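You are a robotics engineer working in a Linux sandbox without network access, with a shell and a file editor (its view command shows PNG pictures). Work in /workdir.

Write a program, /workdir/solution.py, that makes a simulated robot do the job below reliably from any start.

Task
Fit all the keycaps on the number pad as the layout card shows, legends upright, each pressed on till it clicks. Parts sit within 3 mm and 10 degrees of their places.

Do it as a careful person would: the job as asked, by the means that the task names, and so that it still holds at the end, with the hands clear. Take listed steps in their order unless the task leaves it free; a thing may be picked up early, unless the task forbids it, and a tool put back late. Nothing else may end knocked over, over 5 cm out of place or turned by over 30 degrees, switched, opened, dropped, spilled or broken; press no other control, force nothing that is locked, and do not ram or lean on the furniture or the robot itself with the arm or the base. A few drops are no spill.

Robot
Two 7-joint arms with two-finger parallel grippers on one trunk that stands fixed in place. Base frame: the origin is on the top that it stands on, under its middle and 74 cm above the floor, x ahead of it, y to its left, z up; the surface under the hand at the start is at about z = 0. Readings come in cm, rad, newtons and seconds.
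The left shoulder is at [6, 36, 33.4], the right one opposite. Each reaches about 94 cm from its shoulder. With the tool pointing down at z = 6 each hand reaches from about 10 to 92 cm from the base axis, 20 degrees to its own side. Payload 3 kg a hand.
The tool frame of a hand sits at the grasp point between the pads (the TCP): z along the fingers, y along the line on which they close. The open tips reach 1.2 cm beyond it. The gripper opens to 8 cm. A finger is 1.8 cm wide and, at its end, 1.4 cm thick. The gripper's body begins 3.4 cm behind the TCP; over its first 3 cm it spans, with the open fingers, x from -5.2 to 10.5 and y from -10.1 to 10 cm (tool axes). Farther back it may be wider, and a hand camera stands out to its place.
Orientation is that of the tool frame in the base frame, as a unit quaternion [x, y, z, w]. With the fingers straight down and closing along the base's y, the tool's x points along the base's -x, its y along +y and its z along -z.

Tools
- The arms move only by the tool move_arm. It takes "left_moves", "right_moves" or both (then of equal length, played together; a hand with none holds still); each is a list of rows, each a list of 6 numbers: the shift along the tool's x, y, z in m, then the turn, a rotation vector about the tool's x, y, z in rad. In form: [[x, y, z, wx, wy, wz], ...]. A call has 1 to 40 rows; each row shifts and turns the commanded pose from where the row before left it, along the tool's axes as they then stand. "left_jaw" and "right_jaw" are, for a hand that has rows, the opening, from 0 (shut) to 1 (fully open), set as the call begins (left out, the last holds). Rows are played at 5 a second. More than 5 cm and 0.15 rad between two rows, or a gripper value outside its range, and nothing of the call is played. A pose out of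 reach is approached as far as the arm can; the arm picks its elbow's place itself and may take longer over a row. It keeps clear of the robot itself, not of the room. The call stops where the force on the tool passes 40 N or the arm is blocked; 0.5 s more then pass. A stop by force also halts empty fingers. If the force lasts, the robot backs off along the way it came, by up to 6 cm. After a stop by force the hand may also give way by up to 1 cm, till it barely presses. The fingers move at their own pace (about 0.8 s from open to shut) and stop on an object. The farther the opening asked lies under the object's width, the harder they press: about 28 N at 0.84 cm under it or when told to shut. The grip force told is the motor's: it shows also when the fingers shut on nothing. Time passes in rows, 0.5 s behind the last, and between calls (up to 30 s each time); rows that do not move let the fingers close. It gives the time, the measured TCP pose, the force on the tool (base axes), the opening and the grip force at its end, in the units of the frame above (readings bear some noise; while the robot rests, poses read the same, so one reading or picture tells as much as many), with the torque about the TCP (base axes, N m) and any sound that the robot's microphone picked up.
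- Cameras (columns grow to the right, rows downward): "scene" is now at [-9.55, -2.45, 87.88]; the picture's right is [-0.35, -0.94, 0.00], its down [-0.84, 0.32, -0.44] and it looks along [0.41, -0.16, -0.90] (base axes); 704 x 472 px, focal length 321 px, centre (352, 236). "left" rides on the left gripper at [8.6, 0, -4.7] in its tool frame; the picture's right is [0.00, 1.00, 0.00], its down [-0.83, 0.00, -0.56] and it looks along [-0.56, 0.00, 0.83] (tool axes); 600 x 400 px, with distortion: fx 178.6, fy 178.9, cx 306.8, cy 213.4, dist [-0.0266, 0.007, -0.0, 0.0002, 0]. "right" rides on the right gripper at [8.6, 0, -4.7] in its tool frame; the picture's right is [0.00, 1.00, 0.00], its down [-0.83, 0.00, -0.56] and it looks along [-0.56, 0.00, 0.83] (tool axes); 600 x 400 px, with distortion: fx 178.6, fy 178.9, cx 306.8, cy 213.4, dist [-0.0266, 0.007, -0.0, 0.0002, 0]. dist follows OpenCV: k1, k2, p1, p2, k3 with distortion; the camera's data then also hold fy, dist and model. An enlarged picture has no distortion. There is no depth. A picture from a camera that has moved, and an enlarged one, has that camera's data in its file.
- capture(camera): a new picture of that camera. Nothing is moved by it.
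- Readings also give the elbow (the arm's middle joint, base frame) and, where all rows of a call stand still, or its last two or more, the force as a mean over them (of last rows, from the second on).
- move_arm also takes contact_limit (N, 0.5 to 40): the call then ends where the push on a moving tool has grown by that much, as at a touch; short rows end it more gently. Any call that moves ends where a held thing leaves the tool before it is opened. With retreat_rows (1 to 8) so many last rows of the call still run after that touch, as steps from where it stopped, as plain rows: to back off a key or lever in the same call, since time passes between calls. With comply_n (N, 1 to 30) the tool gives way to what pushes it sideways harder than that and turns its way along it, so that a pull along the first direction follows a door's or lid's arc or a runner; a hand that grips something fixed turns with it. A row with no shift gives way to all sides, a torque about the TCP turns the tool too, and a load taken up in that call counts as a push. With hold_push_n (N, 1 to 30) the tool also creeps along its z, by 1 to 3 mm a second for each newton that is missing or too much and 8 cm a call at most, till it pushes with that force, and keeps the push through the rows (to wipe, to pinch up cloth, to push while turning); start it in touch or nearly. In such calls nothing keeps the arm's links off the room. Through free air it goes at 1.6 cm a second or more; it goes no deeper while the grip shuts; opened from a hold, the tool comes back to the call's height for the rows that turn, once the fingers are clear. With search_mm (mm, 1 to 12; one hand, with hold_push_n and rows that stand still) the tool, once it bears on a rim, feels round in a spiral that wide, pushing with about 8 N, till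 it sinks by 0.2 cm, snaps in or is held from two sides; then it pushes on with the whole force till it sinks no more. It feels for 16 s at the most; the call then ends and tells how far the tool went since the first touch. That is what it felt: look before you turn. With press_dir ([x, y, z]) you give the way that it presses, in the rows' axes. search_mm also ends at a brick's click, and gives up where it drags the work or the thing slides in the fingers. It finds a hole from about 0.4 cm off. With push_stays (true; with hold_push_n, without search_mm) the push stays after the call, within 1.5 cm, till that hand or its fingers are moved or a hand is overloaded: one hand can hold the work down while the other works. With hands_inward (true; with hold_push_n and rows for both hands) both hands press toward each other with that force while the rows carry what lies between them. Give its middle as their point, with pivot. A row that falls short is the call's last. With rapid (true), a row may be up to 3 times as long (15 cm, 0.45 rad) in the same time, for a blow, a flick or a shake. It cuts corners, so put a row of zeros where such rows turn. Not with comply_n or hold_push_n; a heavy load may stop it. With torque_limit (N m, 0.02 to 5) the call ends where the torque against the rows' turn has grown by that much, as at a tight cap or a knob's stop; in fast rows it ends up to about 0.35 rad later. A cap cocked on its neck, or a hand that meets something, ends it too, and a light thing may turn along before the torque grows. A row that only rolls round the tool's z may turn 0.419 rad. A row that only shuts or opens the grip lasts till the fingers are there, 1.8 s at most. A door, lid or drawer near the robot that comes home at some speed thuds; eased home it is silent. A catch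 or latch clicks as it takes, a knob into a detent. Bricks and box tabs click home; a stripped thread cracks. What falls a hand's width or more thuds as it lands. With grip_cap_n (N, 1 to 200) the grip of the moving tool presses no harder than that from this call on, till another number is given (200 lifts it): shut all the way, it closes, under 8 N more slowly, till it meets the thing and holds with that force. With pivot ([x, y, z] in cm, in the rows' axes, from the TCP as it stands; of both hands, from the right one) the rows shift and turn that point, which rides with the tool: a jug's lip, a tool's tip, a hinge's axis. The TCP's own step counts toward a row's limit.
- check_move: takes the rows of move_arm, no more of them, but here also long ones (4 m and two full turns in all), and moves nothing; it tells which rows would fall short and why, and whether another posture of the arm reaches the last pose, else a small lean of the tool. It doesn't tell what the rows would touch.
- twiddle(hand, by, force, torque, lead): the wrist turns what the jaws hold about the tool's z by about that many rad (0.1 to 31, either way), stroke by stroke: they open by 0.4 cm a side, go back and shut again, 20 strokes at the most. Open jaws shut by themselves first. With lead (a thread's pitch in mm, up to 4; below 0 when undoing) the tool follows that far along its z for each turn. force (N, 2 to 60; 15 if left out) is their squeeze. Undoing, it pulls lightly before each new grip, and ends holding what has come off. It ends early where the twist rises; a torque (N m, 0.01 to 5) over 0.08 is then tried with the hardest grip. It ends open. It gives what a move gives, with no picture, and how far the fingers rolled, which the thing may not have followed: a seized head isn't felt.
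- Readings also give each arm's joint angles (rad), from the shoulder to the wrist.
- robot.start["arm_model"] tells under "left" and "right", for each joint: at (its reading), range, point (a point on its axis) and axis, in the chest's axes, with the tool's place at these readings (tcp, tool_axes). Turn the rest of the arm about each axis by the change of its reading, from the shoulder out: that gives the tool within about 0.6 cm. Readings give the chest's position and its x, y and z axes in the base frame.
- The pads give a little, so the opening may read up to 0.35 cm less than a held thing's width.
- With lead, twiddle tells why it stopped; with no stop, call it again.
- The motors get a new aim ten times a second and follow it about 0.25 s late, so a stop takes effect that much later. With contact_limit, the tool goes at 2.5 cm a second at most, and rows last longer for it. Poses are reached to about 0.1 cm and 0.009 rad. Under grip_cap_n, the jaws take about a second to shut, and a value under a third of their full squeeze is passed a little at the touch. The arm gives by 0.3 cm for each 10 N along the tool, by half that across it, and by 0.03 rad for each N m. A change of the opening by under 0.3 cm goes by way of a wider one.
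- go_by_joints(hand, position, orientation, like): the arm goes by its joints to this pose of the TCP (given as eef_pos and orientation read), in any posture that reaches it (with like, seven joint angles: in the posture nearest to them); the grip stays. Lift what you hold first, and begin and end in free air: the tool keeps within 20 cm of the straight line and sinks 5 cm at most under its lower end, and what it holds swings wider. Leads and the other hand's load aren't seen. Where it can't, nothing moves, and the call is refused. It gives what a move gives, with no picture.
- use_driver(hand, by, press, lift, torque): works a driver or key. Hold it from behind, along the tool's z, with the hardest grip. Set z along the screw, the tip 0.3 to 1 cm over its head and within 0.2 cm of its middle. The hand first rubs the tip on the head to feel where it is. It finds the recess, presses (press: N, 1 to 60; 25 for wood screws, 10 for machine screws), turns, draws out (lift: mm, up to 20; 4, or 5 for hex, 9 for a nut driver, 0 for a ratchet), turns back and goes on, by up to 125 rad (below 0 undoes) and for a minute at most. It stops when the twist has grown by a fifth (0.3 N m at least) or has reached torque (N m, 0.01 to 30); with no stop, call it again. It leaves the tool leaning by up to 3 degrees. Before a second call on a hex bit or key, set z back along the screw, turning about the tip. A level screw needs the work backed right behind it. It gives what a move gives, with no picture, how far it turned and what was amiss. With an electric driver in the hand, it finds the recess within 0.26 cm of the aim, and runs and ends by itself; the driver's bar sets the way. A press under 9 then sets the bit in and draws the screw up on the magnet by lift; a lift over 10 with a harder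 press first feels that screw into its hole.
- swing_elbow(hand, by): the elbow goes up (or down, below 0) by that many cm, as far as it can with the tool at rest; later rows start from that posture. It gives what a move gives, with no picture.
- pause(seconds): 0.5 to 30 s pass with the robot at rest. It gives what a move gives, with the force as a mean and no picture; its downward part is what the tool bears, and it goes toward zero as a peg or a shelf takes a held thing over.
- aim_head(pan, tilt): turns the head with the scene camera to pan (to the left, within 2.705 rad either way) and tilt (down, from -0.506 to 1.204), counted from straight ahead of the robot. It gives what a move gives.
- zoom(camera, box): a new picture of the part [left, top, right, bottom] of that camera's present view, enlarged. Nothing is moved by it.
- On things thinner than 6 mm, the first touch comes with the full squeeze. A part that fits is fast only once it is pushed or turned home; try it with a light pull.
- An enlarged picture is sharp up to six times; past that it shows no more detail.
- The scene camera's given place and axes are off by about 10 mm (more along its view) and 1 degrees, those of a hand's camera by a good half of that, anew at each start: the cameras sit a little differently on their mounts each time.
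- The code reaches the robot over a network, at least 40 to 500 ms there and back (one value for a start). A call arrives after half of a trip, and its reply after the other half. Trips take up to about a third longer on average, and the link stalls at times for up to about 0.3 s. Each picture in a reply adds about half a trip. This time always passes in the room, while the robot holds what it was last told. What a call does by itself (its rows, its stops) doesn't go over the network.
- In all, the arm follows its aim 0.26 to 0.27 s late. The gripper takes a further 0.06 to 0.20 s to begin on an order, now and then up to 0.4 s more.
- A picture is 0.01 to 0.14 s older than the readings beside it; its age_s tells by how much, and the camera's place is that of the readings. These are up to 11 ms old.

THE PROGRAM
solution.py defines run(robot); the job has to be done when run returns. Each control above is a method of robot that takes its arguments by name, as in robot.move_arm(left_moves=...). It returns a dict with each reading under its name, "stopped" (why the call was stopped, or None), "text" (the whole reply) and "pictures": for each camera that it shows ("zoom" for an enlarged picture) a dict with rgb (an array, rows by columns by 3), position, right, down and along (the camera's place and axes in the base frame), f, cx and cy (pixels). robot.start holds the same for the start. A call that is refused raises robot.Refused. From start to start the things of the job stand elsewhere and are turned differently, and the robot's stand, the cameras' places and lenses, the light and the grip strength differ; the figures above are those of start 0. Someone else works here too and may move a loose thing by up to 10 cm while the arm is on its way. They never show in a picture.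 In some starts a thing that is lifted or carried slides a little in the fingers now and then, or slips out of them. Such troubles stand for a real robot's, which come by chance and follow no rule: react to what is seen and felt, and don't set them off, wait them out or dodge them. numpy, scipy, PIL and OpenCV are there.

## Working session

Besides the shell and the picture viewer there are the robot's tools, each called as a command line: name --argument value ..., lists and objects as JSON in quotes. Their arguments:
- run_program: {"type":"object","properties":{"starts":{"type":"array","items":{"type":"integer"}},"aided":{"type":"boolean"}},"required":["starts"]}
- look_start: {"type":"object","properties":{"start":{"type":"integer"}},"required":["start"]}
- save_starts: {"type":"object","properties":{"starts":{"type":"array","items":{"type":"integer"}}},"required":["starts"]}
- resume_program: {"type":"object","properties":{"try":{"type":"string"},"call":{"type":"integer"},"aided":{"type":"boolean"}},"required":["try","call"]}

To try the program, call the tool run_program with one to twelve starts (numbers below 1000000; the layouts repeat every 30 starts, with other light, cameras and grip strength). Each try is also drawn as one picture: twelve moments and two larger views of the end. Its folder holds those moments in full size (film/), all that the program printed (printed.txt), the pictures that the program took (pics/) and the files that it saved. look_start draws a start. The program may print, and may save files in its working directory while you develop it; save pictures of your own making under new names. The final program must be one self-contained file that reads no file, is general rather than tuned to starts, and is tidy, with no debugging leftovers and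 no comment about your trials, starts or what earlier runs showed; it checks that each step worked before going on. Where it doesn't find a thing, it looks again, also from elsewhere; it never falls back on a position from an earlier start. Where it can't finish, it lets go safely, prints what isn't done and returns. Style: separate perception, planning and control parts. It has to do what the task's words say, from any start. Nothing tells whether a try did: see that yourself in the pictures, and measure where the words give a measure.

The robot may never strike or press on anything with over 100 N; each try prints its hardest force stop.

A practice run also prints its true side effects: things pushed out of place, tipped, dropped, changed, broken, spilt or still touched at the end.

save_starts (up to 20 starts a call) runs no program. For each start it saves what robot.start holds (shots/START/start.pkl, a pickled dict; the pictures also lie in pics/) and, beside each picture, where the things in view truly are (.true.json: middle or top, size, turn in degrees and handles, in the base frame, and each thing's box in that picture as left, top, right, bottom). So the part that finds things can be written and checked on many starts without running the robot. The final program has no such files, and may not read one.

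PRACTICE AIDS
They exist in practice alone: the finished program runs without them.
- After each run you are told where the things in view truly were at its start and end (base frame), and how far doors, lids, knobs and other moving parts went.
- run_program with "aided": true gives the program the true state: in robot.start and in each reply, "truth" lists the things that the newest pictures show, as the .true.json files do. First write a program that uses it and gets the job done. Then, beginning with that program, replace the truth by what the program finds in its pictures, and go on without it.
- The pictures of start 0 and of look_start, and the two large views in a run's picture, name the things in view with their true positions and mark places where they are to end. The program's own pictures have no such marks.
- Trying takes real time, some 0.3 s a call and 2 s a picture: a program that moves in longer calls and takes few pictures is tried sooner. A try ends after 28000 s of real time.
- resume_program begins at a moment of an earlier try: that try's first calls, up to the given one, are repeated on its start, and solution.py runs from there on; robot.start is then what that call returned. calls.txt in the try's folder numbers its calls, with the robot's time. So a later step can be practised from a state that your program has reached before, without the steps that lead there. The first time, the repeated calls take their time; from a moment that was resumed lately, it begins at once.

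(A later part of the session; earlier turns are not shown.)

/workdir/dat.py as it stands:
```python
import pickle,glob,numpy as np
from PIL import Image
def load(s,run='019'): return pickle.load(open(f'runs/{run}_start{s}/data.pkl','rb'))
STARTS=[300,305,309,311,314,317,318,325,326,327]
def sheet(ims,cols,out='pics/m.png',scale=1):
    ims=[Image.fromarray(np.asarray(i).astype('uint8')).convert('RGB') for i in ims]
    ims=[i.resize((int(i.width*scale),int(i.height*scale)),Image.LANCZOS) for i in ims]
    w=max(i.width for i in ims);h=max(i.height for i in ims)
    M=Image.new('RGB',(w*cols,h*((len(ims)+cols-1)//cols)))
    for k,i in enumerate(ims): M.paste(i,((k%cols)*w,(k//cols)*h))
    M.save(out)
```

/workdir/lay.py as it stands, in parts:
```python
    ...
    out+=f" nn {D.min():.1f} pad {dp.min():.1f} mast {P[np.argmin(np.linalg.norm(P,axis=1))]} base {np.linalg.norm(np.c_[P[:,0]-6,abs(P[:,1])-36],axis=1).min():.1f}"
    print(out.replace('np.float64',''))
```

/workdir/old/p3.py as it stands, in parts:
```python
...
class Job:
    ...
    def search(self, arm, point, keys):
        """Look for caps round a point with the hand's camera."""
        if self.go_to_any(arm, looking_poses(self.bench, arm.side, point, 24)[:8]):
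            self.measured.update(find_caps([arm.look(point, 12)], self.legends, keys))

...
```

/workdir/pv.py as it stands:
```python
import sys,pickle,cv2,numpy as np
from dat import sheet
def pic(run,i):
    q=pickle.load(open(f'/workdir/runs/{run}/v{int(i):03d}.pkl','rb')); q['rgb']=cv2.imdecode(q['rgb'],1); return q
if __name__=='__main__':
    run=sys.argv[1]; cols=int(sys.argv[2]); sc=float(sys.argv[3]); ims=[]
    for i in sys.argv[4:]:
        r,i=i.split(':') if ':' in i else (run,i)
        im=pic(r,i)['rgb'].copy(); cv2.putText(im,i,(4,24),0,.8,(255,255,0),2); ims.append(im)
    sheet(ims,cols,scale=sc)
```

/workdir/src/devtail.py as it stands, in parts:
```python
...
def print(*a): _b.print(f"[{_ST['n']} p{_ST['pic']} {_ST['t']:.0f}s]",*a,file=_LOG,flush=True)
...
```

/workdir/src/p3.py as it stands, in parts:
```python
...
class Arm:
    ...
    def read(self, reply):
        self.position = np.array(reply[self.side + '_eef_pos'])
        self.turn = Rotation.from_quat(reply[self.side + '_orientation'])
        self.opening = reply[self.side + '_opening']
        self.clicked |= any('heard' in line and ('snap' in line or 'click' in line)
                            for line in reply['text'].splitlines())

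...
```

run_program --starts '[0,1,5,9,14,17]' --aided true

```text
start 0: the program ran to its end; ended at 3614 s after 2484 calls; force stops 1, the hardest at 40 N; side effects: none; picture: runs/026_start0/film.png
truly, at the start (base frame, cm): number pad middle [18.2, -5.4, 1.1], turned 97.0 degrees; num lock keycap middle [34.9, -8.4, 0.6], turned 173.0 degrees; slash keycap middle [41.2, -10.5, 0.6], turned 34.0 degrees; star keycap middle [33.6, -38.4, 0.6], turned -164.0 degrees; minus keycap middle [8.9, -18.8, 0.6], turned -54.0 degrees; seven keycap middle [33.7, -27.3, 1.0], turned -173.0 degrees; eight keycap middle [6.2, -6.5, 0.6], turned -139.0 degrees; nine keycap middle [24.9, 5.9, 1.0], turned -77.0 degrees; plus keycap middle [30.0, -17.0, 1.0], turned 32.0 degrees; four keycap middle [42.6, -17.9, 0.6], turned -168.0 degrees; five keycap middle [28.9, -7.1, 0.6], turned -94.0 degrees; six keycap middle [19.4, 3.5, 0.6], turned 23.0 degrees; one keycap middle [7.8, 6.3, 0.6], turned 149.0 degrees; two keycap middle [11.6, 5.6, 0.6], turned -12.0 degrees; three keycap middle [36.8, 11.3, 1.0], turned 23.0 degrees; enter keycap middle [50.7, 13.8, 0.6], turned -107.0 degrees
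truly, at the end (base frame, cm): number pad middle [18.3, -5.5, 1.1], turned 97.0 degrees; num lock keycap middle [15.3, -8.7, 2.8], turned 98.0 degrees; slash keycap middle [15.0, -6.8, 2.8], turned 97.0 degrees; star keycap middle [14.8, -4.9, 2.8], turned 97.0 degrees; minus keycap middle [14.6, -3.0, 2.8], turned 97.0 degrees; seven keycap middle [17.2, -8.5, 2.8], turned 95.0 degrees; eight keycap middle [16.9, -6.6, 2.8], turned 100.0 degrees; nine keycap middle [16.7, -4.7, 2.8], turned 96.0 degrees; plus keycap middle [17.4, -2.7, 2.8], turned 97.0 degrees; four keycap middle [19.1, -8.2, 2.8], turned 97.0 degrees; five keycap middle [18.8, -6.3, 2.8], turned 96.0 degrees; six keycap middle [18.6, -4.5, 2.8], turned 97.0 degrees; one keycap middle [20.9, -8.0, 2.8], turned 96.0 degrees; two keycap middle [20.7, -6.1, 2.8], turned 94.0 degrees; three keycap middle [20.5, -4.2, 2.8], turned 96.0 degrees; enter keycap middle [50.4, 13.9, 0.6], turned -94.0 degrees
76 events; [2484 p358 3614s] Not done: the caps in row 4, column 4; row 5, column 3
[2484 p358 3614s] real 3203

start 1: the program ran to its end; ended at 2299 s after 1531 calls; force stops 0; side effects: none; picture: runs/026_start1/film.png
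truly, at the start (base frame, cm): number pad middle [27.8, 3.5, 1.1], turned -90.0 degrees; num lock keycap middle [16.2, 23.0, 0.6], turned 180.0 degrees; slash keycap middle [11.3, 6.8, 0.6], turned -29.0 degrees; star keycap middle [42.4, -7.9, 0.6], turned 83.0 degrees; minus keycap middle [38.9, -0.9, 0.6], turned 103.0 degrees; seven keycap middle [32.1, -19.5, 1.0], turned 179.0 degrees; eight keycap middle [43.0, 12.8, 0.6], turned 95.0 degrees; nine keycap middle [33.4, 12.6, 1.0], turned -59.0 degrees; plus keycap middle [32.6, -9.1, 1.0], turned -85.0 degrees; four keycap middle [35.0, -30.5, 0.6], turned -173.0 degrees; five keycap middle [15.6, 12.4, 0.6], turned -148.0 degrees; six keycap middle [38.3, 6.9, 0.6], turned -85.0 degrees; one keycap middle [7.6, 13.8, 0.6], turned -14.0 degrees; two keycap middle [14.8, -3.8, 0.6], turned -56.0 degrees; three keycap middle [43.9, 26.3, 0.6], turned 169.0 degrees; enter keycap middle [35.6, 17.1, 1.0], turned 110.0 degrees
truly, at the end (base frame, cm): number pad middle [27.8, 3.6, 1.1], turned -91.0 degrees; num lock keycap middle [31.2, 6.4, 2.8], turned -91.0 degrees; slash keycap middle [31.2, 4.5, 2.8], turned -87.0 degrees; star keycap middle [31.2, 2.6, 2.8], turned -92.0 degrees; minus keycap middle [31.1, 0.7, 2.8], turned -89.0 degrees; seven keycap middle [29.3, 6.4, 2.8], turned -91.0 degrees; eight keycap middle [29.3, 4.5, 2.8], turned -91.0 degrees; nine keycap middle [29.2, 2.6, 2.8], turned -89.0 degrees; plus keycap middle [28.3, 0.7, 2.8], turned -91.0 degrees; four keycap middle [27.4, 6.5, 2.8], turned -91.0 degrees; five keycap middle [27.4, 4.6, 2.8], turned -91.0 degrees; six keycap middle [27.3, 2.6, 2.8], turned -91.0 degrees; one keycap middle [25.5, 6.5, 2.8], turned -90.0 degrees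; two keycap middle [25.5, 4.6, 2.8], turned -90.0 degrees; three keycap middle [25.4, 2.7, 2.8], turned -91.0 degrees; enter keycap middle [24.5, 0.8, 2.8], turned -92.0 degrees
22 events; [1531 p250 2299s] Not done: the caps in row 5, column 3
[1531 p250 2299s] real 2162

start 5: the program ran to its end; ended at 5812 s after 3682 calls; force stops 1, the hardest at 40 N; side effects: none; picture: runs/026_start5/film.png
truly, at the start (base frame, cm): number pad middle [37.0, 6.6, 1.1], turned 87.0 degrees; num lock keycap middle [43.2, 28.0, 0.6], turned -14.0 degrees; slash keycap middle [29.9, 14.9, 0.6], turned -125.0 degrees; star keycap middle [25.5, -25.7, 0.6], turned -77.0 degrees; minus keycap middle [36.2, -4.8, 1.0], turned -100.0 degrees; seven keycap middle [34.6, -13.4, 1.0], turned -173.0 degrees; eight keycap middle [14.4, -19.6, 0.6], turned 68.0 degrees; nine keycap middle [16.1, 15.0, 0.6], turned -178.0 degrees; plus keycap middle [24.7, -1.7, 1.0], turned -2.0 degrees; four keycap middle [17.2, -15.4, 0.6], turned -32.0 degrees; five keycap middle [25.2, 12.2, 0.6], turned -31.0 degrees; six keycap middle [13.3, 26.0, 0.6], turned -36.0 degrees; one keycap middle [30.2, 26.3, 1.0], turned -126.0 degrees; two keycap middle [21.4, 6.0, 0.6], turned 171.0 degrees; three keycap middle [9.2, 14.2, 0.6], turned 31.0 degrees; enter keycap middle [29.4, 21.8, 1.0], turned -62.0 degrees
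truly, at the end (base frame, cm): number pad middle [37.0, 6.7, 1.1], turned 88.0 degrees; num lock keycap middle [33.5, 3.9, 2.8], turned 88.0 degrees; slash keycap middle [33.6, 5.8, 2.8], turned 88.0 degrees; star keycap middle [33.7, 7.8, 2.8], turned 88.0 degrees; minus keycap middle [33.7, 9.7, 2.8], turned 87.0 degrees; seven keycap middle [35.4, 3.9, 2.8], turned 87.0 degrees; eight keycap middle [35.5, 5.8, 2.8], turned 88.0 degrees; nine keycap middle [35.6, 7.7, 2.8], turned 88.0 degrees; plus keycap middle [24.8, 6.9, 0.6], turned 120.0 degrees; four keycap middle [37.3, 3.8, 2.8], turned 88.0 degrees; five keycap middle [37.4, 5.7, 2.8], turned 88.0 degrees; six keycap middle [37.5, 7.6, 2.8], turned 89.0 degrees; one keycap middle [39.2, 3.7, 2.8], turned 87.0 degrees; two keycap middle [39.3, 5.6, 2.8], turned 88.0 degrees; three keycap middle [39.4, 7.5, 2.8], turned 86.0 degrees; enter keycap middle [40.4, 9.4, 2.8], turned 90.0 degrees
52 events; [3682 p530 5812s] Not done: the caps in row 2, column 4; row 5, column 1
[3682 p530 5812s] real 6021

start 9: the program ran to its end; ended at 4854 s after 3008 calls; force stops 0; side effects: none; picture: runs/026_start9/film.png
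truly, at the start (base frame, cm): number pad middle [27.8, 3.5, 1.1], turned -90.0 degrees; num lock keycap middle [37.2, 25.0, 1.0], turned 177.0 degrees; slash keycap middle [19.5, -1.4, 0.6], turned -85.0 degrees; star keycap middle [12.0, -25.5, 0.6], turned 123.0 degrees; minus keycap middle [12.7, -2.0, 0.6], turned -138.0 degrees; seven keycap middle [34.6, -18.4, 1.0], turned -173.0 degrees; eight keycap middle [36.5, -14.1, 1.0], turned -136.0 degrees; nine keycap middle [42.6, 11.5, 0.6], turned 56.0 degrees; plus keycap middle [7.4, -7.3, 0.6], turned -138.0 degrees; four keycap middle [16.2, -11.6, 0.6], turned -63.0 degrees; five keycap middle [37.8, 9.2, 0.6], turned 66.0 degrees; six keycap middle [23.2, 19.8, 1.0], turned 39.0 degrees; one keycap middle [28.9, 31.8, 0.6], turned 166.0 degrees; two keycap middle [44.2, -16.3, 0.6], turned 12.0 degrees; three keycap middle [3.8, 24.8, 0.6], turned 99.0 degrees; enter keycap middle [17.0, 5.1, 0.6], turned 167.0 degrees
truly, at the end (base frame, cm): number pad middle [27.8, 3.5, 1.1], turned -90.0 degrees; num lock keycap middle [31.2, 6.4, 2.8], turned -87.0 degrees; slash keycap middle [31.2, 4.5, 2.8], turned -90.0 degrees; star keycap middle [31.2, 2.6, 2.8], turned -91.0 degrees; minus keycap middle [29.7, 0.4, 2.4], turned -89.0 degrees; seven keycap middle [29.3, 6.4, 2.8], turned -88.0 degrees; eight keycap middle [29.3, 4.5, 2.8], turned -92.0 degrees; nine keycap middle [29.3, 2.6, 2.8], turned -91.0 degrees; plus keycap middle [32.2, -11.1, 1.0], turned -90.0 degrees; four keycap middle [27.4, 6.4, 2.8], turned -92.0 degrees; five keycap middle [27.4, 4.5, 2.8], turned -87.0 degrees; six keycap middle [27.4, 2.6, 2.8], turned -90.0 degrees; one keycap middle [25.5, 6.4, 2.8], turned -94.0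 degrees; two keycap middle [25.5, 4.5, 2.8], turned -88.0 degrees; three keycap middle [3.8, 24.8, 0.6], turned 99.0 degrees; enter keycap middle [24.5, 0.7, 2.8], turned -93.0 degrees
truly, parts that move: stem slides from 0 (shut) to 4 (open) mm: -0 at the start, -0 to -0 on the way, -0 at the end
56 events; [3008 p514 4854s] Not done: the caps in row 4, column 3; row 1, column 4; row 2, column 4
[3008 p514 4854s] real 4574

start 14: the program ran to its end; ended at 1412 s after 1027 calls; force stops 0; side effects: none; picture: runs/026_start14/film.png
truly, at the start (base frame, cm): number pad middle [27.8, 8.5, 1.1], turned -90.0 degrees; num lock keycap middle [18.2, 7.9, 0.6], turned 147.0 degrees; slash keycap middle [17.3, 33.9, 0.6], turned -18.0 degrees; star keycap middle [16.7, -10.6, 0.6], turned -21.0 degrees; minus keycap middle [12.5, 2.3, 0.6], turned -154.0 degrees; seven keycap middle [34.6, -13.4, 1.0], turned -173.0 degrees; eight keycap middle [4.2, 22.0, 0.6], turned 78.0 degrees; nine keycap middle [45.6, 34.1, 0.6], turned 55.0 degrees; plus keycap middle [13.9, -2.5, 0.6], turned 30.0 degrees; four keycap middle [30.2, -23.0, 0.6], turned -57.0 degrees; five keycap middle [30.8, 18.0, 1.0], turned -161.0 degrees; six keycap middle [40.3, 7.6, 0.6], turned 28.0 degrees; one keycap middle [28.1, 21.7, 1.0], turned 64.0 degrees; two keycap middle [38.0, 12.9, 0.6], turned -27.0 degrees; three keycap middle [28.2, 37.3, 0.6], turned 57.0 degrees; enter keycap middle [34.6, 30.2, 1.0], turned -172.0 degrees
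truly, at the end (base frame, cm): number pad middle [27.8, 8.5, 1.1], turned -90.0 degrees; num lock keycap middle [31.2, 11.3, 2.8], turned -90.0 degrees; slash keycap middle [17.3, 33.9, 0.6], turned -18.0 degrees; star keycap middle [31.2, 7.5, 2.8], turned -90.0 degrees; minus keycap middle [31.2, 5.6, 2.8], turned -92.0 degrees; seven keycap middle [29.3, 11.3, 2.8], turned -90.0 degrees; eight keycap middle [29.3, 9.4, 2.8], turned -90.0 degrees; nine keycap middle [29.3, 7.5, 2.8], turned -91.0 degrees; plus keycap middle [28.4, 5.6, 2.8], turned -90.0 degrees; four keycap middle [27.4, 11.3, 2.8], turned -91.0 degrees; five keycap middle [27.4, 9.4, 2.8], turned -89.0 degrees; six keycap middle [27.4, 7.5, 2.8], turned -90.0 degrees; one keycap middle [25.5, 11.3, 2.8], turned -90.0 degrees; two keycap middle [25.5, 9.4, 2.8], turned -91.0 degrees; three keycap middle [25.5, 7.5, 2.8], turned -90.0 degrees; enter keycap middle [24.5, 5.6, 2.8], turned -90.0 degrees
15 events; [1027 p159 1412s] Not done: the caps in row 1, column 2
[1027 p159 1412s] real 1346

start 17: the program ran to its end; ended at 5169 s after 3132 calls; force stops 1, the hardest at 40 N; side effects: mp switch tipped; mp switch was pushed out of place; picture: runs/026_start17/film.png
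truly, at the start (base frame, cm): number pad middle [27.8, 3.5, 1.1], turned -90.0 degrees; num lock keycap middle [17.8, 35.8, 0.6], turned 34.0 degrees; slash keycap middle [45.0, 30.2, 0.6], turned -85.0 degrees; star keycap middle [18.9, -24.5, 0.6], turned 11.0 degrees; minus keycap middle [38.2, 3.9, 0.6], turned -136.0 degrees; seven keycap middle [33.4, -17.5, 1.0], turned -173.0 degrees; nine keycap middle [42.9, 19.1, 0.6], turned 159.0 degrees; plus keycap middle [15.4, -3.4, 0.6], turned 14.0 degrees; six keycap middle [13.3, 7.1, 0.6], turned 58.0 degrees; one keycap middle [40.0, 13.0, 0.6], turned -169.0 degrees; two keycap middle [42.3, 2.7, 0.6], turned -13.0 degrees; three keycap middle [36.5, 24.7, 1.0], turned 77.0 degrees; enter keycap middle [26.3, 18.9, 1.0], turned -96.0 degrees; zero keycap middle [23.3, -12.6, 1.0], turned -86.0 degrees; dot keycap middle [33.5, 34.1, 0.6], turned -9.0 degrees; layout card middle [56.3, 5.9, 13.3], turned -92.0 degrees
truly, at the end (base frame, cm): number pad middle [27.8, 3.5, 1.1], turned -90.0 degrees; num lock keycap middle [17.7, 35.8, 0.6], turned 30.0 degrees; slash keycap middle [31.2, 4.5, 2.8], turned -90.0 degrees; star keycap middle [31.2, 2.6, 2.8], turned -90.0 degrees; minus keycap middle [31.2, 0.7, 2.8], turned -92.0 degrees; seven keycap middle [29.3, 6.4, 2.8], turned -92.0 degrees; eight keycap middle [29.3, 4.5, 2.8], turned -89.0 degrees; nine keycap middle [29.3, 2.6, 2.8], turned -90.0 degrees; plus keycap middle [28.4, 0.6, 2.8], turned -92.0 degrees; four keycap middle [27.4, 6.4, 2.8], turned -90.0 degrees; six keycap middle [27.4, 2.5, 2.8], turned -90.0 degrees; one keycap middle [25.5, 6.4, 2.8], turned -92.0 degrees; two keycap middle [25.5, 4.4, 2.8], turned -88.0 degrees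; three keycap middle [25.5, 2.5, 2.8], turned -90.0 degrees; enter keycap middle [24.6, 0.6, 2.8], turned -91.0 degrees; zero keycap middle [23.6, 5.4, 2.8], turned -92.0 degrees
truly, parts that move: stem slides from 0 (shut) to 4 (open) mm: -0 at the start, -0 to -0 on the way, -0 at the end
97 events; [3132 p436 5169s] Not done: the caps in row 1, column 1; row 3, column 2; row 5, column 3
[3132 p436 5169s] real 5069
```

```bash
cd /workdir; sed 's/np.float64//g' runs/026_start14/log.txt | cut -c1-170 | awk 'NR<=45'; echo ...; for s in 0 1 5 9 14 17; do echo "== $s"; grep -a '!!' runs/026_start$s/log.txt | sed 's/^\[[^]]*\]//' | sed 's/[0-9.]\+/N/g' | cut -c1-90 | sort | uniq -c | sort -rn; done
```

```text
[25 p15 20s] survey Pad(x=(28.199999999999992), y=(7.200000000000685), yaw=-90) 17 trays 2 tents [[[47.1, -11.5], [55.2, 27.8]], [[55.6, 38.9], [54.8, 73.5]]] areas []
[25 p15 20s]   enter left
[49 p22 54s] calibrated 7 [0.226, -0.204, -1.082, -0.001, 0.01, -0.003, 0.0] 0.0078 Pad(x=(27.35521440255127), y=(8.507500145418373), yaw=(-89.95765495862857))
[49 p22 54s]   enter right
[78 p29 95s] calibrated 7 [0.107, -0.275, 1.705, -0.004, 0.001, -0.003, 0.0] 0.006 Pad(x=(27.49137786030918), y=(8.444608598704216), yaw=(-90.06912831843366))
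[78 p29 95s] seat right zero [24.6, -9.0, 0.8] -87 tilt 0 (180, 15, (1.4), 0.17)
[81 p30 100s] !! setback: the cap is not where it was seen
[82 p30 102s]   enter right
[84 p30 106s] scan [24.6, -9.0, 0.2] ['zero']
[88 p31 109s]   spots [[24.1, -13.6, 0.7], [34.5, -12.6, 0.7], [30.1, -22.4, 0.7], [47.5, -3.2, 0.7], [27.5, 8.4, 2.3]]
[88 p31 109s] inspect [24.1, -13.6, 0.7] ['zero']
[91 p32 111s]   still missing []
[91 p32 111s] seat right two [38.3, 12.8, 0.8] -27 tilt 0 (180, 15, (1.4), 0.17)
[95 p33 116s]   sight [38.16, 12.8, 0.0] -27.1 ('err', [0.16, -0.1, -0.03], (-0.1), 'tilt', 0)
[97 p33 120s]     lower 5 False pinch 0.66 F [0.5, 0.1, -0.6] 
[102 p33 126s]   held [-0.83, 0.0, 1.97] opening 1.39
[105 p34 129s]   shows False 0.84 [0.15, 0.09, 0.0] ('err', [0.03, -0.11, -0.04], (-0.3), 'tilt', 0)
[105 p34 129s] !! setback: the cap has slid in the fingers
[110 p34 138s]     lower 3 True pinch 1.13 F [-0.4, -0.5, -0.3] 
[110 p34 138s]   release [27.96, -6.06, 0.35] tilt 0 off [2.37, -15.46, -1.89] opening 1.39
[114 p34 144s]   enter right
[116 p34 147s] inspect [27.9, -6.1, 0.9] ['two']
[119 p35 150s]   still missing []
[119 p35 150s] seat right two [28.0, -6.1, 0.8] -90 tilt 0 (180, 15, (1.4), 0.17)
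[122 p36 153s]   sight [28.06, -6.07, 0.4] -90.6 ('err', [0.16, -0.07, -0.03], (-0.6), 'tilt', 0)
[125 p36 157s]     lower 5 False pinch 1.23 F [-0.4, -0.2, 0.0] 
[128 p36 162s]   held [-0.85, 0.0, 1.93] opening 1.42
[131 p37 164s]   shows True 0.84 [0.09, -0.06, 0.0] ('err', [0.05, -0.04, 0.03], (-0.6), 'tilt', 1)
[131 p37 164s]   track [-0.0, -0.01, 0.06] 16
[139 p37 173s]     lower 4 False pinch 3.07 F [-0.6, -1.3, 1.5] 
[141 p37 175s]   release [25.56, 9.35, 2.38] tilt 0 off [-0.03, -0.03, 0.14] opening 1.42
[145 p38 179s]   shows True 0.97 [0.03, -0.0, 0.0] ('err', [0.09, -0.01, -0.03], (2.0), 'tilt', 0)
[148 p38 187s]     lower 5 True pinch 3.1 F [-0.5, 0.0, 0.8] click
[150 p38 189s] seat right seven [35.0, -14.2, 0.8] -173 tilt 0 (180, 15, (1.4), 0.17)
[153 p39 193s]   sight [34.66, -13.41, 0.4] -173.0 ('err', [0.06, -0.01, -0.03], (0.0), 'tilt', 0)
[155 p39 197s]     lower 5 False pinch 1.3 F [0.8, -0.6, 0.1] 
[159 p39 202s]   held [-0.84, -0.0, 1.98] opening 1.43
[162 p40 206s]   shows False 0.75 [0.09, -0.15, 0.0] ('err', [0.05, 0.14, -0.04], (0.0), 'tilt', 1)
[162 p40 206s] !! setback: the cap has slid in the fingers
[167 p40 214s]     lower 3 False pinch 1.25 F [0.3, -0.4, 0.2] 
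[167 p40 214s]   release [28.07, -5.95, 0.46] tilt 0 off [-1.33, -17.24, -1.78] opening 1.42
[171 p40 220s]   enter right
[173 p40 224s] inspect [28.1, -6.0, 1.0] ['seven']
[176 p41 226s]   still missing []
[176 p41 226s] seat right seven [28.2, -6.1, 0.8] -90 tilt 0 (180, 15, (1.4), 0.17)
...
== 0
     44  !! setback: the cap has slid in the fingers
      7  !! setback: the right arm was stopped in row N (right hand): the held thing left the tool
      7  !! STOP stopped in row N (right hand): the held thing left the tool; the commanded pose i
      6  !! setback: the left arm was stopped in row N (left hand): the held thing left the tool; 
      6  !! STOP stopped in row N (left hand): the held thing left the tool; the commanded pose is
      2  !! setback: the cap does not lie right on its stem
      1  !! setback: there is no room for the fingers
      1  !! setback: the right arm was stopped in row N (right hand): the force on the tool passed
      1  !! setback: the cap is not where it was seen
      1  !! STOP stopped in row N (right hand): the force on the tool passed its limit at N N (the
== 1
     14  !! setback: the cap has slid in the fingers
      3  !! setback: the left arm was stopped in row N (left hand): the held thing left the tool; 
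      3  !! STOP stopped in row N (left hand): the held thing left the tool; the commanded pose is
      1  !! setback: the right arm was stopped in row N (right hand): the held thing left the tool
      1  !! STOP stopped in row N (right hand): the held thing left the tool; the commanded pose i
== 5
     38  !! setback: the cap has slid in the fingers
      5  !! setback: the left arm was stopped in row N (left hand): the held thing left the tool; 
      5  !! STOP stopped in row N (left hand): the held thing left the tool; the commanded pose is
      1  !! setback: there is no room for the fingers
      1  !! setback: the right arm was stopped in row N (right hand): the held thing left the tool
      1  !! STOP stopped in row N (right hand): the held thing left the tool; the commanded pose i
      1  !! STOP stopped in row N (left hand): the force on the tool passed its limit at N N (the 
== 9
     30  !! setback: the cap has slid in the fingers
     16  !! setback: something lies in the way on the pad
      3  !! setback: there is no room for the fingers
      2  !! setback: the right arm was stopped in row N (right hand): the held thing left the tool
      2  !! STOP stopped in row N (right hand): the held thing left the tool; the commanded pose i
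      1  !! setback: the left arm was stopped in row N (left hand): the held thing left the tool; 
      1  !! setback: the cap does not lie right on its stem
      1  !! STOP stopped in row N (left hand): the held thing left the tool; the commanded pose is
== 14
      7  !! setback: the cap has slid in the fingers
      3  !! setback: there is no room for the fingers
      2  !! setback: the right arm was stopped in row N (right hand): the held thing left the tool
      2  !! STOP stopped in row N (right hand): the held thing left the tool; the commanded pose i
      1  !! setback: the cap is not where it was seen
== 17
     48  !! setback: the cap has slid in the fingers
     16  !! setback: a finger met something
     11  !! setback: there is no room for the fingers
      9  !! setback: the right arm was stopped in row N (right hand): the held thing left the tool
      9  !! STOP stopped in row N (right hand): the held thing left the tool; the commanded pose i
      1  !! setback: the left arm was stopped in row N (left hand): the held thing left the tool; 
      1  !! setback: the cap does not lie right on its stem
      1  !! STOP stopped in row N (right hand): the force on the tool passed its limit at N N (the
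      1  !! STOP stopped in row N (left hand): the held thing left the tool; the commanded pose is
```

```bash
cd /workdir && python3 - <<'EOF'
import re,numpy as np
for s in (0,1,5,9,14,17):
    L=open(f'runs/026_start{s}/log.txt').read().replace('np.float64','').splitlines()
    cur=None; out=[]
    for i,l in enumerate(L):
        m=re.search(r'\] (seat|fetch) (\w+) ([a-z ]+) \[',l)
        if m: cur=(m[2][0],m[3],re.search(r'tilt \d+ \((\d+)',l)[1])
        if 'held [' in l: op=l.split()[-1]
        if 'shows' in l and any('held [' in x for x in L[i-2:i]):
            m=re.search(r'p(\d+) .*shows (\w+) ([-\d.]+) \[(.*?)\] (.*)',l)
            out.append(f"p{m[1]} {cur[0]} {cur[1]:8s} {cur[2]:3s} {op} {m[2][0]} {m[3]} [{m[4][:-5]}] {m[5].replace('err','').replace('tilt','')}")
    print('==',s); print('\n'.join(out[:24] if s in(0,1,14) else out[:14]))
EOF
```

```text
== 0
p35 r six      0   1.42 T 0.82 [0.13, -0.04,] ('', [0.03, 0.09, -0.08], (1.1), '', 0)
p50 r six      0   1.44 T 0.84 [0.12, 0.05,] ('', [-0.02, 0.01, -0.05], (-0.6), '', 0)
p56 r num lock 0   1.41 F 0.87 [0.14, 0.11] ('', [0.04, -0.14, 0.05], (-0.5), '', 0)
p59 r num lock 0   1.4 F 0.88 [0.14, 0.11] ('', [0.0, -0.05, -0.01], (0.1), '', 1)
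p62 r five     270 1.38 F 0.81 [0.24, 0.0] ('', [-0.21, 0.03, 0.02], (0.4), '', 0)
p65 r five     0   1.43 T 0.83 [0.11, 0.11] ('', [0.01, -0.08, -0.01], (-0.4), '', 0)
p68 r two      90  1.39 F 0.68 [0.15, 0.05] ('', [-0.01, -0.05, 0.02], (0.2), '', 0)
p71 r two      0   1.41 T 0.81 [0.16, -0.04] ('', [-0.03, 0.01, -0.03], (-1.2), '', 0)
p74 r num lock 270 1.45 T 0.93 [0.0, 0.0] ('', [0.05, 0.04, -0.03], (0.0), '', 1)
p77 r plus     90  1.43 F 0.0 [-0.31, -0.4] ('', [0.08, 0.05, -0.09], (0.2), '', 1)
p84 r seven    270 1.41 T 0.74 [0.15, -0.01,] ('', [-0.03, 0.01, -0.0], (0.2), '', 1)
p87 l three    180 1.44 T 0.76 [-0.09, 0.02,] ('', [0.0, 0.04, 0.01], (0.7), '', 0)
p90 l minus    180 1.4 T 0.71 [-0.06, -0.01,] ('', [0.02, 0.05, 0.03], (0.1), '', 0)
p93 l nine     180 1.4 T 0.75 [-0.06, 0.02,] ('', [-0.04, -0.05, -0.02], (0.1), '', 1)
p96 l zero     180 1.42 F 0.31 [-0.19, 0.34,] None
p99 l zero     180 1.4 F 0.31 [-0.1, 0.35,] None
p102 l zero     90  3.3 F 0.45 [-0.04, 0.06] None
p105 l zero     180 1.43 F 0.34 [-0.16, 0.34,] None
p108 l zero     270 3.35 F 0.39 [-0.23, -0.3,] None
p111 r zero     0   1.41 T 0.7 [0.15, 0.05,] None
p114 r star     90  1.4 T 0.88 [0.15, 0.05,] ('', [-0.03, -0.02, 0.02], (0.0), '', 0)
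p128 r plus     270 1.39 T 0.87 [0.06, 0.01] ('', [0.03, 0.0, -0.05], (0.4), '', 0)
p136 r one      0   1.41 T 0.81 [0.1, 0.13] ('', [0.04, -0.15, -0.01], (-0.5), '', 1)
p141 r dot      0   1.39 F 0.64 [0.16, -0.04,] None
== 1
p35 r plus     90  1.43 F 0.0 [0.36, 0.36] ('', [-0.09, 0.05, 0.01], (-0.2), '', 0)
p38 r plus     90  1.4 F 0.0 [0.36, 0.36,] ('', [-0.09, 0.01, 0.02], (-0.0), '', 0)
p41 r two      180 1.39 T 0.84 [-0.03, -0.03,] ('', [0.05, -0.04, -0.02], (0.2), '', 0)
p44 r five     180 1.4 T 0.76 [-0.06, -0.12] ('', [0.06, -0.12, 0.19], (0.2), '', 1)
p47 r slash    90  1.43 F 0.94 [0.09, -0.15] ('', [-0.19, -0.03, -0.0], (0.3), '', 1)
p50 r slash    90  1.43 T 0.9 [-0.06, -0.12] ('', [-0.18, 0.01, 0.18], (-0.4), '', 0)
p53 r enter    270 1.37 F 0.87 [-0.18, -0.06] ('', [0.06, -0.0, 0.02], (0.9), '', 0)
p61 r one      90  1.41 T 0.8 [0.06, -0.12] ('', [-0.13, 0.05, -0.06], (0.4), '', 1)
p64 r seven    180 1.36 T 0.78 [0.0, 0.0] ('', [0.01, -0.02, 0.0], (0.8), '', 0)
p67 r four     180 1.43 T 0.87 [-0.03, -0.03] ('', [-0.02, -0.06, 0.04], (-0.2), '', 0)
p70 r zero     180 1.41 F 0.0 [0.36, 0.36,] None
p73 r zero     180 1.41 F 0.3 [-0.03, -0.36,] None
p76 r six      90  1.43 T 0.84 [0.09, -0.12,] ('', [-0.04, -0.03, 0.0], (0.2), '', 0)
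p79 r plus     270 1.4 T 0.89 [-0.06, -0.09] ('', [-0.09, -0.02, -0.05], (-0.2), '', 0)
p82 r minus    270 1.42 F 0.65 [-0.12, -0.06] ('', [0.12, 0.0, 0.03], (-0.1), '', 0)
p85 r minus    270 1.43 T 0.75 [-0.15, -0.06] ('', [0.11, -0.02, 0.0], (-0.0), '', 0)
p88 r three    270 1.4 T 0.76 [-0.09, -0.06] ('', [0.09, 0.03, 0.03], (0.1), '', 0)
p91 r zero     270 3.37 F 0.44 [-0.03, -0.06] None
p94 r zero     180 1.38 F 0.24 [0.03, -0.36,] None
p97 r zero     180 1.42 F 0.11 [-0.0, -0.36,] None
p100 r star     270 1.41 T 0.86 [-0.09, -0.09] ('', [0.05, 0.02, 0.02], (-0.6), '', 1)
p103 l zero     0   1.44 F 0.61 [-0.03, 0.15,] None
p173 l num lock 90  1.39 T 0.9 [-0.03, -0.0] ('', [0.03, 0.03, -0.02], (0.1), '', 1)
p179 l eight    270 1.43 T 0.84 [-0.09, 0.09,] ('', [0.12, -0.02, 0.02], (-0.0), '', 1)
== 5
p35 r two      270 1.38 T 0.8 [0.06, -0.03] ('', [0.01, 0.01, 0.02], (0.3), '', 1)
p38 r plus     90  1.45 F 0.0 [-0.38, -0.34] ('', [0.01, 0.01, -0.1], (0.9), '', 2)
p45 r nine     270 1.39 T 0.78 [0.06, -0.0,] ('', [-0.01, -0.03, -0.02], (0.9), '', 0)
p48 r five     90  1.4 T 0.76 [0.0, 0.0] ('', [-0.03, -0.04, -0.02], (0.2), '', 0)
p51 r seven    270 1.42 T 0.71 [0.12, -0.01,] ('', [-0.06, -0.01, -0.03], (0.4), '', 1)
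p54 r minus    90  1.42 F 0.57 [0.15, -0.04] ('', [-0.11, -0.01, -0.03], (0.0), '', 1)
p57 r minus    0   1.43 T 0.72 [0.03, 0.03,] ('', [0.05, -0.02, 0.03], (0.9), '', 1)
p60 r one      270 1.39 T 0.73 [0.15, -0.01,] ('', [-0.14, 0.04, -0.01], (0.4), '', 0)
p63 r three    90  1.41 T 0.7 [-0.03, 0.0] ('', [0.07, 0.03, 0.04], (0.2), '', 1)
p66 r enter    270 1.4 T 0.83 [0.15, 0.02,] ('', [-0.05, -0.0, -0.08], (-0.2), '', 1)
p69 r slash    0   1.38 T 0.9 [0.06, 0.03,] ('', [0.05, -0.06, 0.03], (0.5), '', 0)
p72 r four     90  1.43 T 0.75 [0.03, -0.03,] ('', [0.06, -0.01, -0.06], (0.3), '', 0)
p75 l star     270 1.46 T 0.91 [-0.03, -0.03,] ('', [-0.04, 0.01, 0.03], (-0.5), '', 0)
p78 l zero     270 3.35 F 0.28 [-0.03, -0.03,] None
== 9
p38 r minus    180 1.42 F 0.8 [-0.12, 0.18,] ('', [0.03, -0.05, 0.02], (0.0), '', 1)
p41 r minus    90  1.44 F 0.69 [0.06, 0.03] ('', [-0.12, 0.08, -0.05], (-0.3), '', 0)
p44 r minus    180 1.43 T 0.81 [-0.09, 0.03] ('', [-0.02, 0.04, -0.04], (-0.1), '', 0)
p52 r slash    270 1.39 T 0.93 [0.0, 0.09,] ('', [-0.05, -0.03, -0.04], (-0.0), '', 0)
p55 r seven    180 1.43 F 0.83 [-0.09, 0.18,] ('', [-0.01, -0.05, -0.07], (-0.3), '', 1)
p58 r seven    180 1.44 T 0.82 [-0.03, 0.09,] ('', [0.01, 0.05, -0.03], (-0.1), '', 1)
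p61 r enter    270 1.42 T 0.89 [-0.12, 0.09,] ('', [0.03, 0.01, -0.0], (0.6), '', 0)
p64 r dot      180 1.42 F 0.69 [-0.09, 0.0,] None
p67 r dot      180 1.4 F 0.7 [-0.06, 0.0,] None
p70 r dot      90  1.39 F 0.65 [0.03, 0.06,] None
p73 r dot      270 1.41 T 0.73 [-0.03, 0.03] None
p76 r zero     180 1.41 F 0.25 [-0.09, -0.36,] None
p79 r zero     180 1.38 F 0.28 [-0.12, -0.36] None
p82 r num lock 180 1.41 F 0.94 [-0.12, 0.18,] ('', [0.0, -0.13, 0.04], (-0.3), '', 1)
== 14
p34 r two      180 1.39 F 0.84 [0.15, 0.09] ('', [0.03, -0.11, -0.04], (-0.3), '', 0)
p37 r two      180 1.42 T 0.84 [0.09, -0.06] ('', [0.05, -0.04, 0.03], (-0.6), '', 1)
p40 r seven    180 1.43 F 0.75 [0.09, -0.15] ('', [0.05, 0.14, -0.04], (0.0), '', 1)
p43 r seven    180 1.44 T 0.87 [0.09, 0.06,] ('', [0.01, -0.07, -0.04], (0.1), '', 1)
p46 r num lock 270 1.42 T 0.85 [0.09, -0.09] ('', [-0.03, 0.06, -0.04], (0.5), '', 1)
p49 r plus     90  1.44 F 0.0 [0.36, 0.36,] ('', [-0.09, 0.04, 0.04], (0.1), '', 1)
p52 r plus     90  1.44 F 0.0 [0.36, 0.36] ('', [0.1, -0.02, -0.06], (-0.1), '', 2)
p55 r plus     270 1.45 F 0.86 [-0.15, -0.09] ('', [0.13, -0.01, -0.05], (0.1), '', 0)
p58 r plus     270 1.38 T 0.83 [-0.12, -0.06] ('', [0.12, -0.06, 0.0], (-0.1), '', 0)
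p61 r one      90  1.41 F 0.79 [0.24, -0.09] ('', [-0.09, 0.0, 0.01], (0.2), '', 1)
p64 r one      180 1.45 T 0.83 [0.15, 0.03,] ('', [0.0, -0.02, -0.06], (-1.1), '', 2)
p67 r star     90  1.42 T 0.82 [0.15, -0.06,] ('', [-0.07, -0.03, -0.02], (1.1), '', 0)
p70 r four     90  1.43 T 0.85 [0.03, -0.06] ('', [0.07, 0.06, 0.03], (1.2), '', 0)
p73 r three    180 1.39 T 0.81 [0.15, 0.03] ('', [-0.02, -0.03, -0.09], (0.1), '', 0)
p76 r enter    270 1.42 T 0.82 [0.0, -0.09,] ('', [0.14, -0.04, -0.01], (1.1), '', 1)
p79 r six      180 1.4 T 0.88 [0.12, 0.09] ('', [0.0, -0.12, -0.01], (0.1), '', 1)
p82 r minus    180 1.41 T 0.8 [0.09, 0.03] ('', [-0.02, -0.03, -0.08], (0.9), '', 1)
p85 r dot      180 1.43 F 0.69 [0.12, -0.09,] None
p88 r dot      180 1.41 T 0.72 [0.12, 0.03,] None
p91 r nine     180 1.4 T 0.83 [0.09, 0.03] ('', [0.02, -0.06, -0.01], (0.0), '', 1)
p96 r five     180 1.41 T 0.88 [0.12, -0.0,] ('', [-0.01, 0.02, -0.04], (-0.1), '', 0)
p107 l eight    90  1.39 T 0.79 [-0.03, -0.03,] ('', [-0.01, -0.03, -0.01], (0.1), '', 1)
p142 l zero     0   1.41 T 0.73 [-0.06, -0.03,] None
== 17
p37 r enter    270 1.48 T 0.91 [-0.03, 0.15,] ('', [-0.06, 0.01, -0.03], (0.9), '', 1)
p53 r enter    90  1.43 F 0.0 [0.36, 0.36] ('', [0.05, 0.05, 0.02], (-1.3), '', 0)
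p56 r enter    90  1.42 F 0.0 [0.36, 0.36,] ('', [-0.09, -0.01, 0.01], (-0.6), '', 0)
p60 r enter    90  1.41 F 0.0 [0.36, 0.36,] ('', [-0.01, 0.0, 0.01], (-0.8), '', 0)
p63 r enter    270 1.39 T 0.9 [-0.06, 0.09] ('', [-0.1, -0.02, 0.04], (0.7), '', 1)
p66 r zero     180 1.44 F 0.07 [-0.36, -0.36] ('', [0.04, 0.17, -0.05], (0.6), '', 1)
p69 r zero     180 1.4 F 0.23 [-0.03, -0.36] ('', [-0.05, 0.12, 0.01], (0.1), '', 0)
p72 r plus     90  1.4 F 0.0 [0.36, 0.36] ('', [0.1, 0.04, -0.04], (0.6), '', 1)
p79 r six      180 1.4 F 0.79 [-0.0, 0.3] ('', [0.02, -0.12, -0.05], (-0.5), '', 0)
p82 r six      180 1.43 T 0.8 [0.03, 0.06,] ('', [0.04, 0.14, -0.0], (-0.8), '', 0)
p85 r eight    180 1.4 T 0.85 [0.0, 0.12] ('', [-0.04, 0.07, -0.07], (-1.1), '', 0)
p95 r dot      180 1.3 F 0.43 [0.0, -0.09,] ('', [-0.03, 0.05, 0.23], (0.5), '', 1)
p98 r dot      270 1.42 F 0.68 [-0.03, 0.15,] ('', [-0.06, -0.03, -0.04], (0.1), '', 1)
p101 r dot      180 1.42 F 0.6 [-0.03, 0.0,] ('', [-0.01, 0.17, -0.03], (-0.1), '', 0)
```

```bash
cd /workdir && python3 pv.py 026_start1 3 1 35 41 47 70 82 91 026_start0:62 026_start9:64 026_start17:79
```

```text
(no output)
```

View /workdir/pics/m.png

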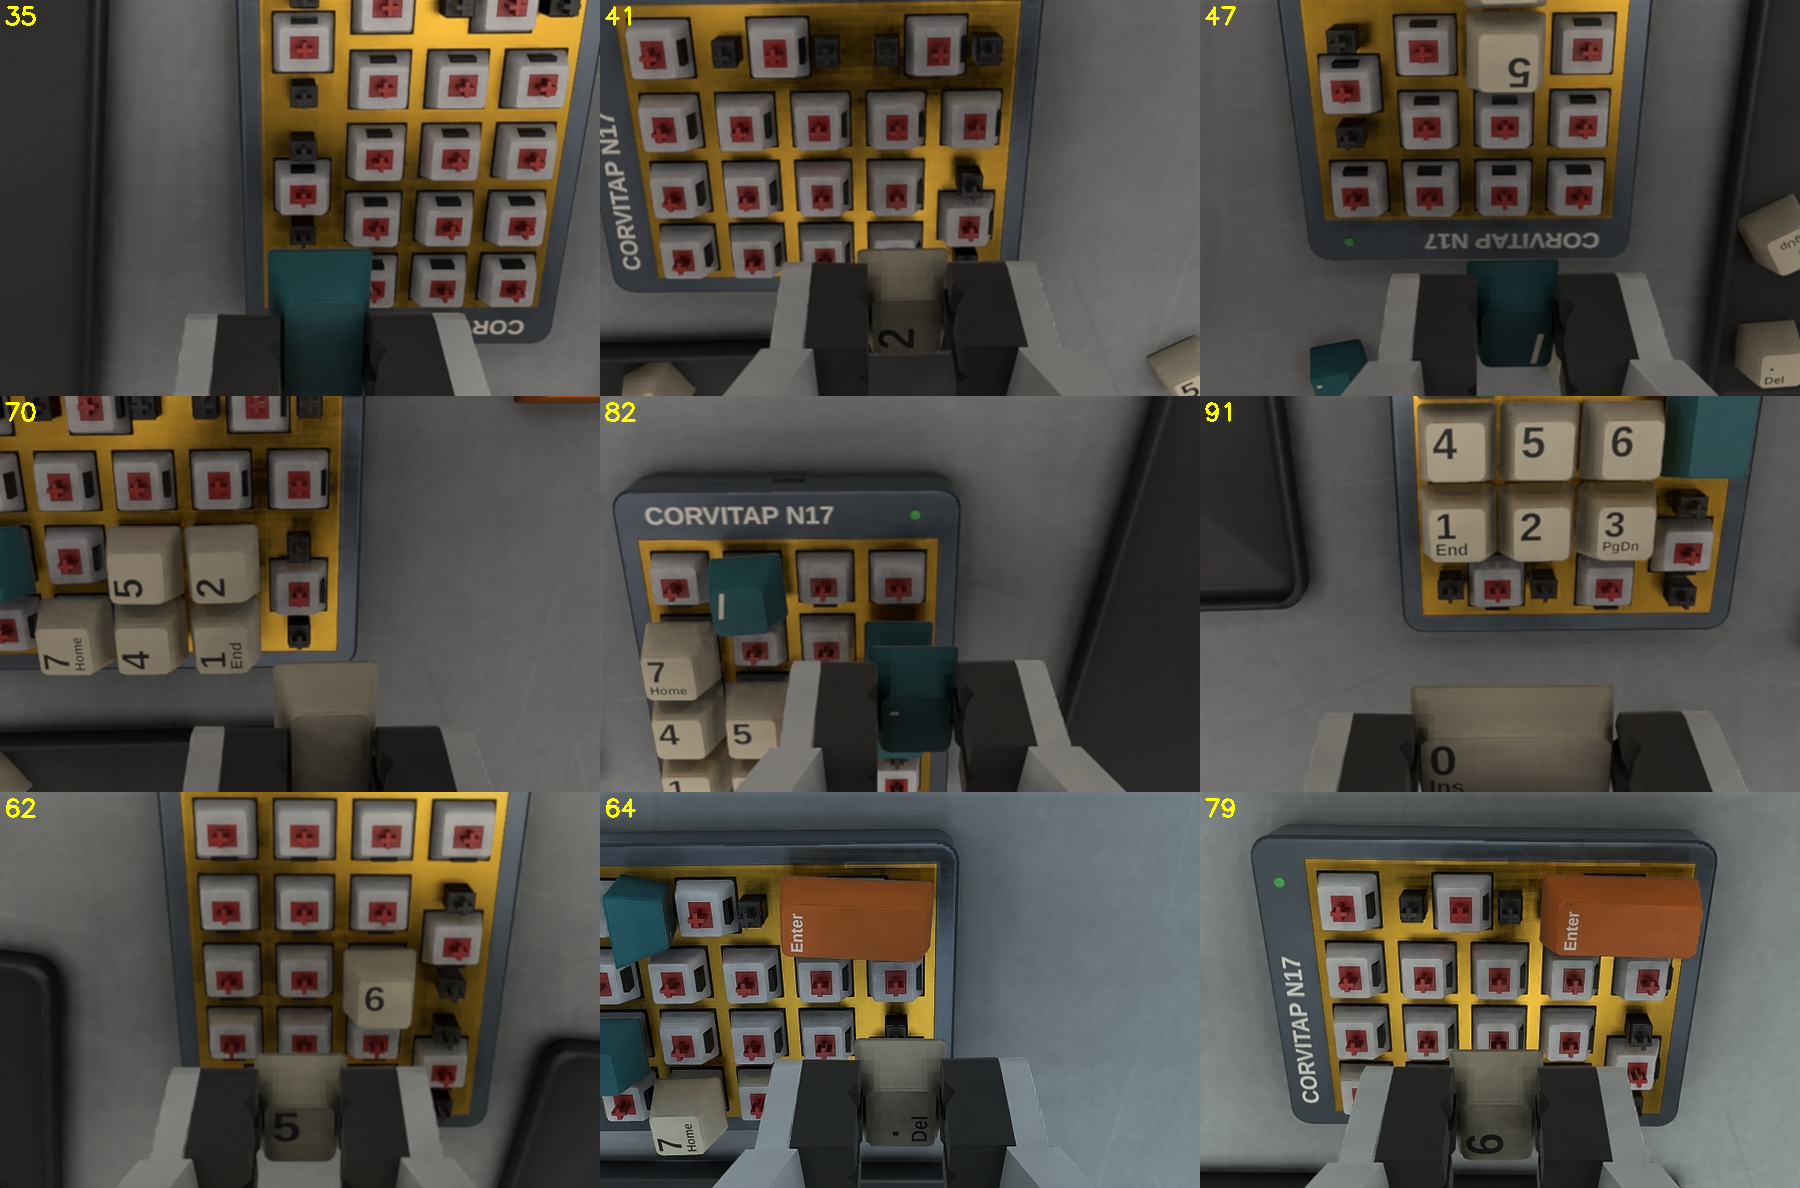

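```bash
cd /workdir && python3 - <<'EOF'
import re,numpy as np
for s in (0,1,5,9,14,17):
    L=open(f'runs/026_start{s}/log.txt').read().replace('np.float64','').splitlines()
    n={'seat':0,'fetch':0}; print('==',s)
    for i,l in enumerate(L):
        m=re.search(r'\] (seat|fetch) (\w+) ([a-z ]+) (\[.*)',l)
        if m: cur=m; held=None; st=i
        if 'held [' in l: held=l.split(']',1)[1]; n[cur[1]]+=1
        if 'STOP' in l and 'left the tool' in l:
            print(l.split(']')[0],cur[1],cur[2][0],cur[3],cur[4][-42:],'|',held,'| row',re.search(r'row (\d+)',l)[1],'shows' if any('shows' in x for x in L[st:i]) else '')
    print(n)
EOF
```

```text
== 0
[861 p130 1268s fetch r one .1, 0.8] 150 tilt 0 (90, -14, (1.8), -0.2) | None | row 4 
[1185 p167 1749s fetch l dot  -4.1, 0.8] 90 tilt 0 (90, 0, (1.8), -0.2) | None | row 4 
[1202 p170 1779s fetch l dot -4.1, 0.8] 90 tilt 0 (180, 0, (1.8), -0.2) | None | row 4 
[1266 p178 1888s fetch l enter .8, 0.8] -106 tilt 0 (15, 0, (3.99), -0.2) | None | row 4 
[1641 p233 2408s fetch r dot , -4.1, 0.8] 90 tilt 0 (0, 0, (1.8), -0.2) | None | row 4 
[1685 p238 2476s fetch r dot -4.1, 0.8] 90 tilt 0 (270, 0, (1.8), -0.2) |    held [0.01, -0.0, 1.61] opening 1.52 | row 4 
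[1739 p244 2554s fetch l enter  13.9, 0.8] -92 tilt 0 (0, 0, (3.7), -0.2) | None | row 4 
[2076 p295 3030s fetch r dot -4.1, 0.8] 90 tilt 0 (270, 0, (1.8), -0.2) | None | row 4 
[2102 p298 3075s fetch l enter  13.9, 0.8] -92 tilt 0 (0, 0, (3.7), -0.2) | None | row 4 
[2347 p339 3409s fetch r dot , -4.2, 0.8] 90 tilt 0 (0, 0, (1.8), -0.2) | None | row 3 
[2389 p344 3473s fetch r dot -4.1, 0.8] 90 tilt 0 (270, 0, (1.8), -0.2) | None | row 4 
[2408 p347 3501s fetch r dot 4.4, 0.8] 90 tilt 0 (90, -14, (1.8), -0.2) | None | row 4 
[2453 p352 3578s fetch l enter  13.9, 0.8] -93 tilt 0 (0, 0, (3.7), -0.2) | None | row 4 
{'seat': 60, 'fetch': 15}
== 1
[267 p53 364s seat r enter .1, 0.8] 108 tilt 0 (270, 15, (1.4), 0.17) |    held [-0.78, -0.0, 2.0] opening 1.37 | row 5 shows
[687 p103 981s seat l zero 11.0, 0.8] -90 tilt 0 (0, 15, (1.4), 0.17) |    held [-0.84, -0.0, 1.87] opening 1.44 | row 5 shows
[1148 p175 1734s fetch l eight .7, 0.8] 94 tilt 0 (270, -14, (1.8), -0.2) |    held [0.26, 0.0, 1.58] opening 1.62 | row 13 
[1195 p181 1801s fetch l nine 0.8] -61 tilt 0 (345, -14, (2.15), (0.24)) | None | row 3 
{'seat': 30, 'fetch': 16}
== 5
[901 p123 1406s fetch l eight 19.5, 0.8] 68 tilt 0 (180, 0, (1.8), -0.2) | None | row 4 
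[919 p126 1435s fetch l eight .5, 0.8] 68 tilt 0 (180, -14, (1.8), -0.2) | None | row 4 
[1191 p165 1872s fetch l eight 9.6, 0.8] 68 tilt 0 (195, 0, (2.15), -0.2) | None | row 4 
[1212 p168 1904s fetch l eight .3, 0.8] 83 tilt 0 (180, -14, (1.8), -0.2) | None | row 3 
[1231 p171 1939s fetch l zero  -6.3, 0.8] 90 tilt 0 (90, 0, (3.7), -0.2) | None | row 3 
[3663 p528 5782s fetch r zero  -5.9, 0.8] 89 tilt 0 (90, 0, (3.7), -0.2) | None | row 4 
{'seat': 53, 'fetch': 65}
== 9
[1078 p167 1757s fetch r two 16.2, 0.8] 13 tilt 0 (0, -14, (1.8), -0.2) | None | row 4 
[1095 p170 1788s fetch r six 9.9, 0.8] 40 tilt 0 (0, 15, (1.8), (0.23)) | None | row 3 
[1256 p196 2041s fetch l eight 1, 0.8] -136 tilt 0 (0, 15, (1.8), (0.23)) | None | row 3 
{'seat': 61, 'fetch': 17}
== 14
[717 p98 999s fetch r eight 21.9, 0.8] 78 tilt 0 (0, -14, (1.8), -0.2) | None | row 4 
[745 p101 1034s fetch r eight .8, 0.8] 78 tilt 0 (15, -14, (2.15), -0.2) | None | row 3 
{'seat': 23, 'fetch': 3}
== 17
[157 p45 225s seat r seven 6, 0.8] -174 tilt 0 (180, 15, (1.4), 0.17) |    held [-0.84, -0.0, 1.92] opening 1.41 | row 4 
[217 p56 308s seat r enter 0.9, 0.8] -89 tilt 0 (90, 15, (1.4), 0.17) |    held [-0.93, 0.0, 1.94] opening 1.42 | row 6 shows
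[467 p87 682s seat r three 24.8, 0.8] 77 tilt 0 (90, 15, (1.4), 0.17) |    held [-0.87, 0.0, 1.89] opening 1.43 | row 5 
[1276 p191 2005s fetch r plus  1.1, 0.6] 119 tilt 2 (0, 0, (3.91), -0.2) | None | row 4 
[2144 p302 3496s seat l dot 10.1, 0.8] -90 tilt 0 (0, 15, (1.4), 0.17) |    held [-0.88, 0.0, 1.91] opening 1.42 | row 6 
[2595 p365 4259s fetch r dot  0.8] -89 tilt 0 (180, 15, (1.8), (-0.04)) | None | row 4 
[2612 p368 4288s fetch r dot -9.9, 0.8] -88 tilt 0 (90, 0, (1.8), -0.2) | None | row 4 
[2958 p416 4850s fetch r dot  0.8] -87 tilt 0 (180, 15, (1.8), (-0.04)) | None | row 3 
[2977 p419 4879s fetch r dot , 0.8] -87 tilt 0 (90, 15, (1.8), (-0.04)) | None | row 4 
[2995 p422 4910s fetch r dot -9.7, 0.8] -86 tilt 0 (90, 0, (1.8), -0.2) | None | row 4 
{'seat': 66, 'fetch': 23}
```

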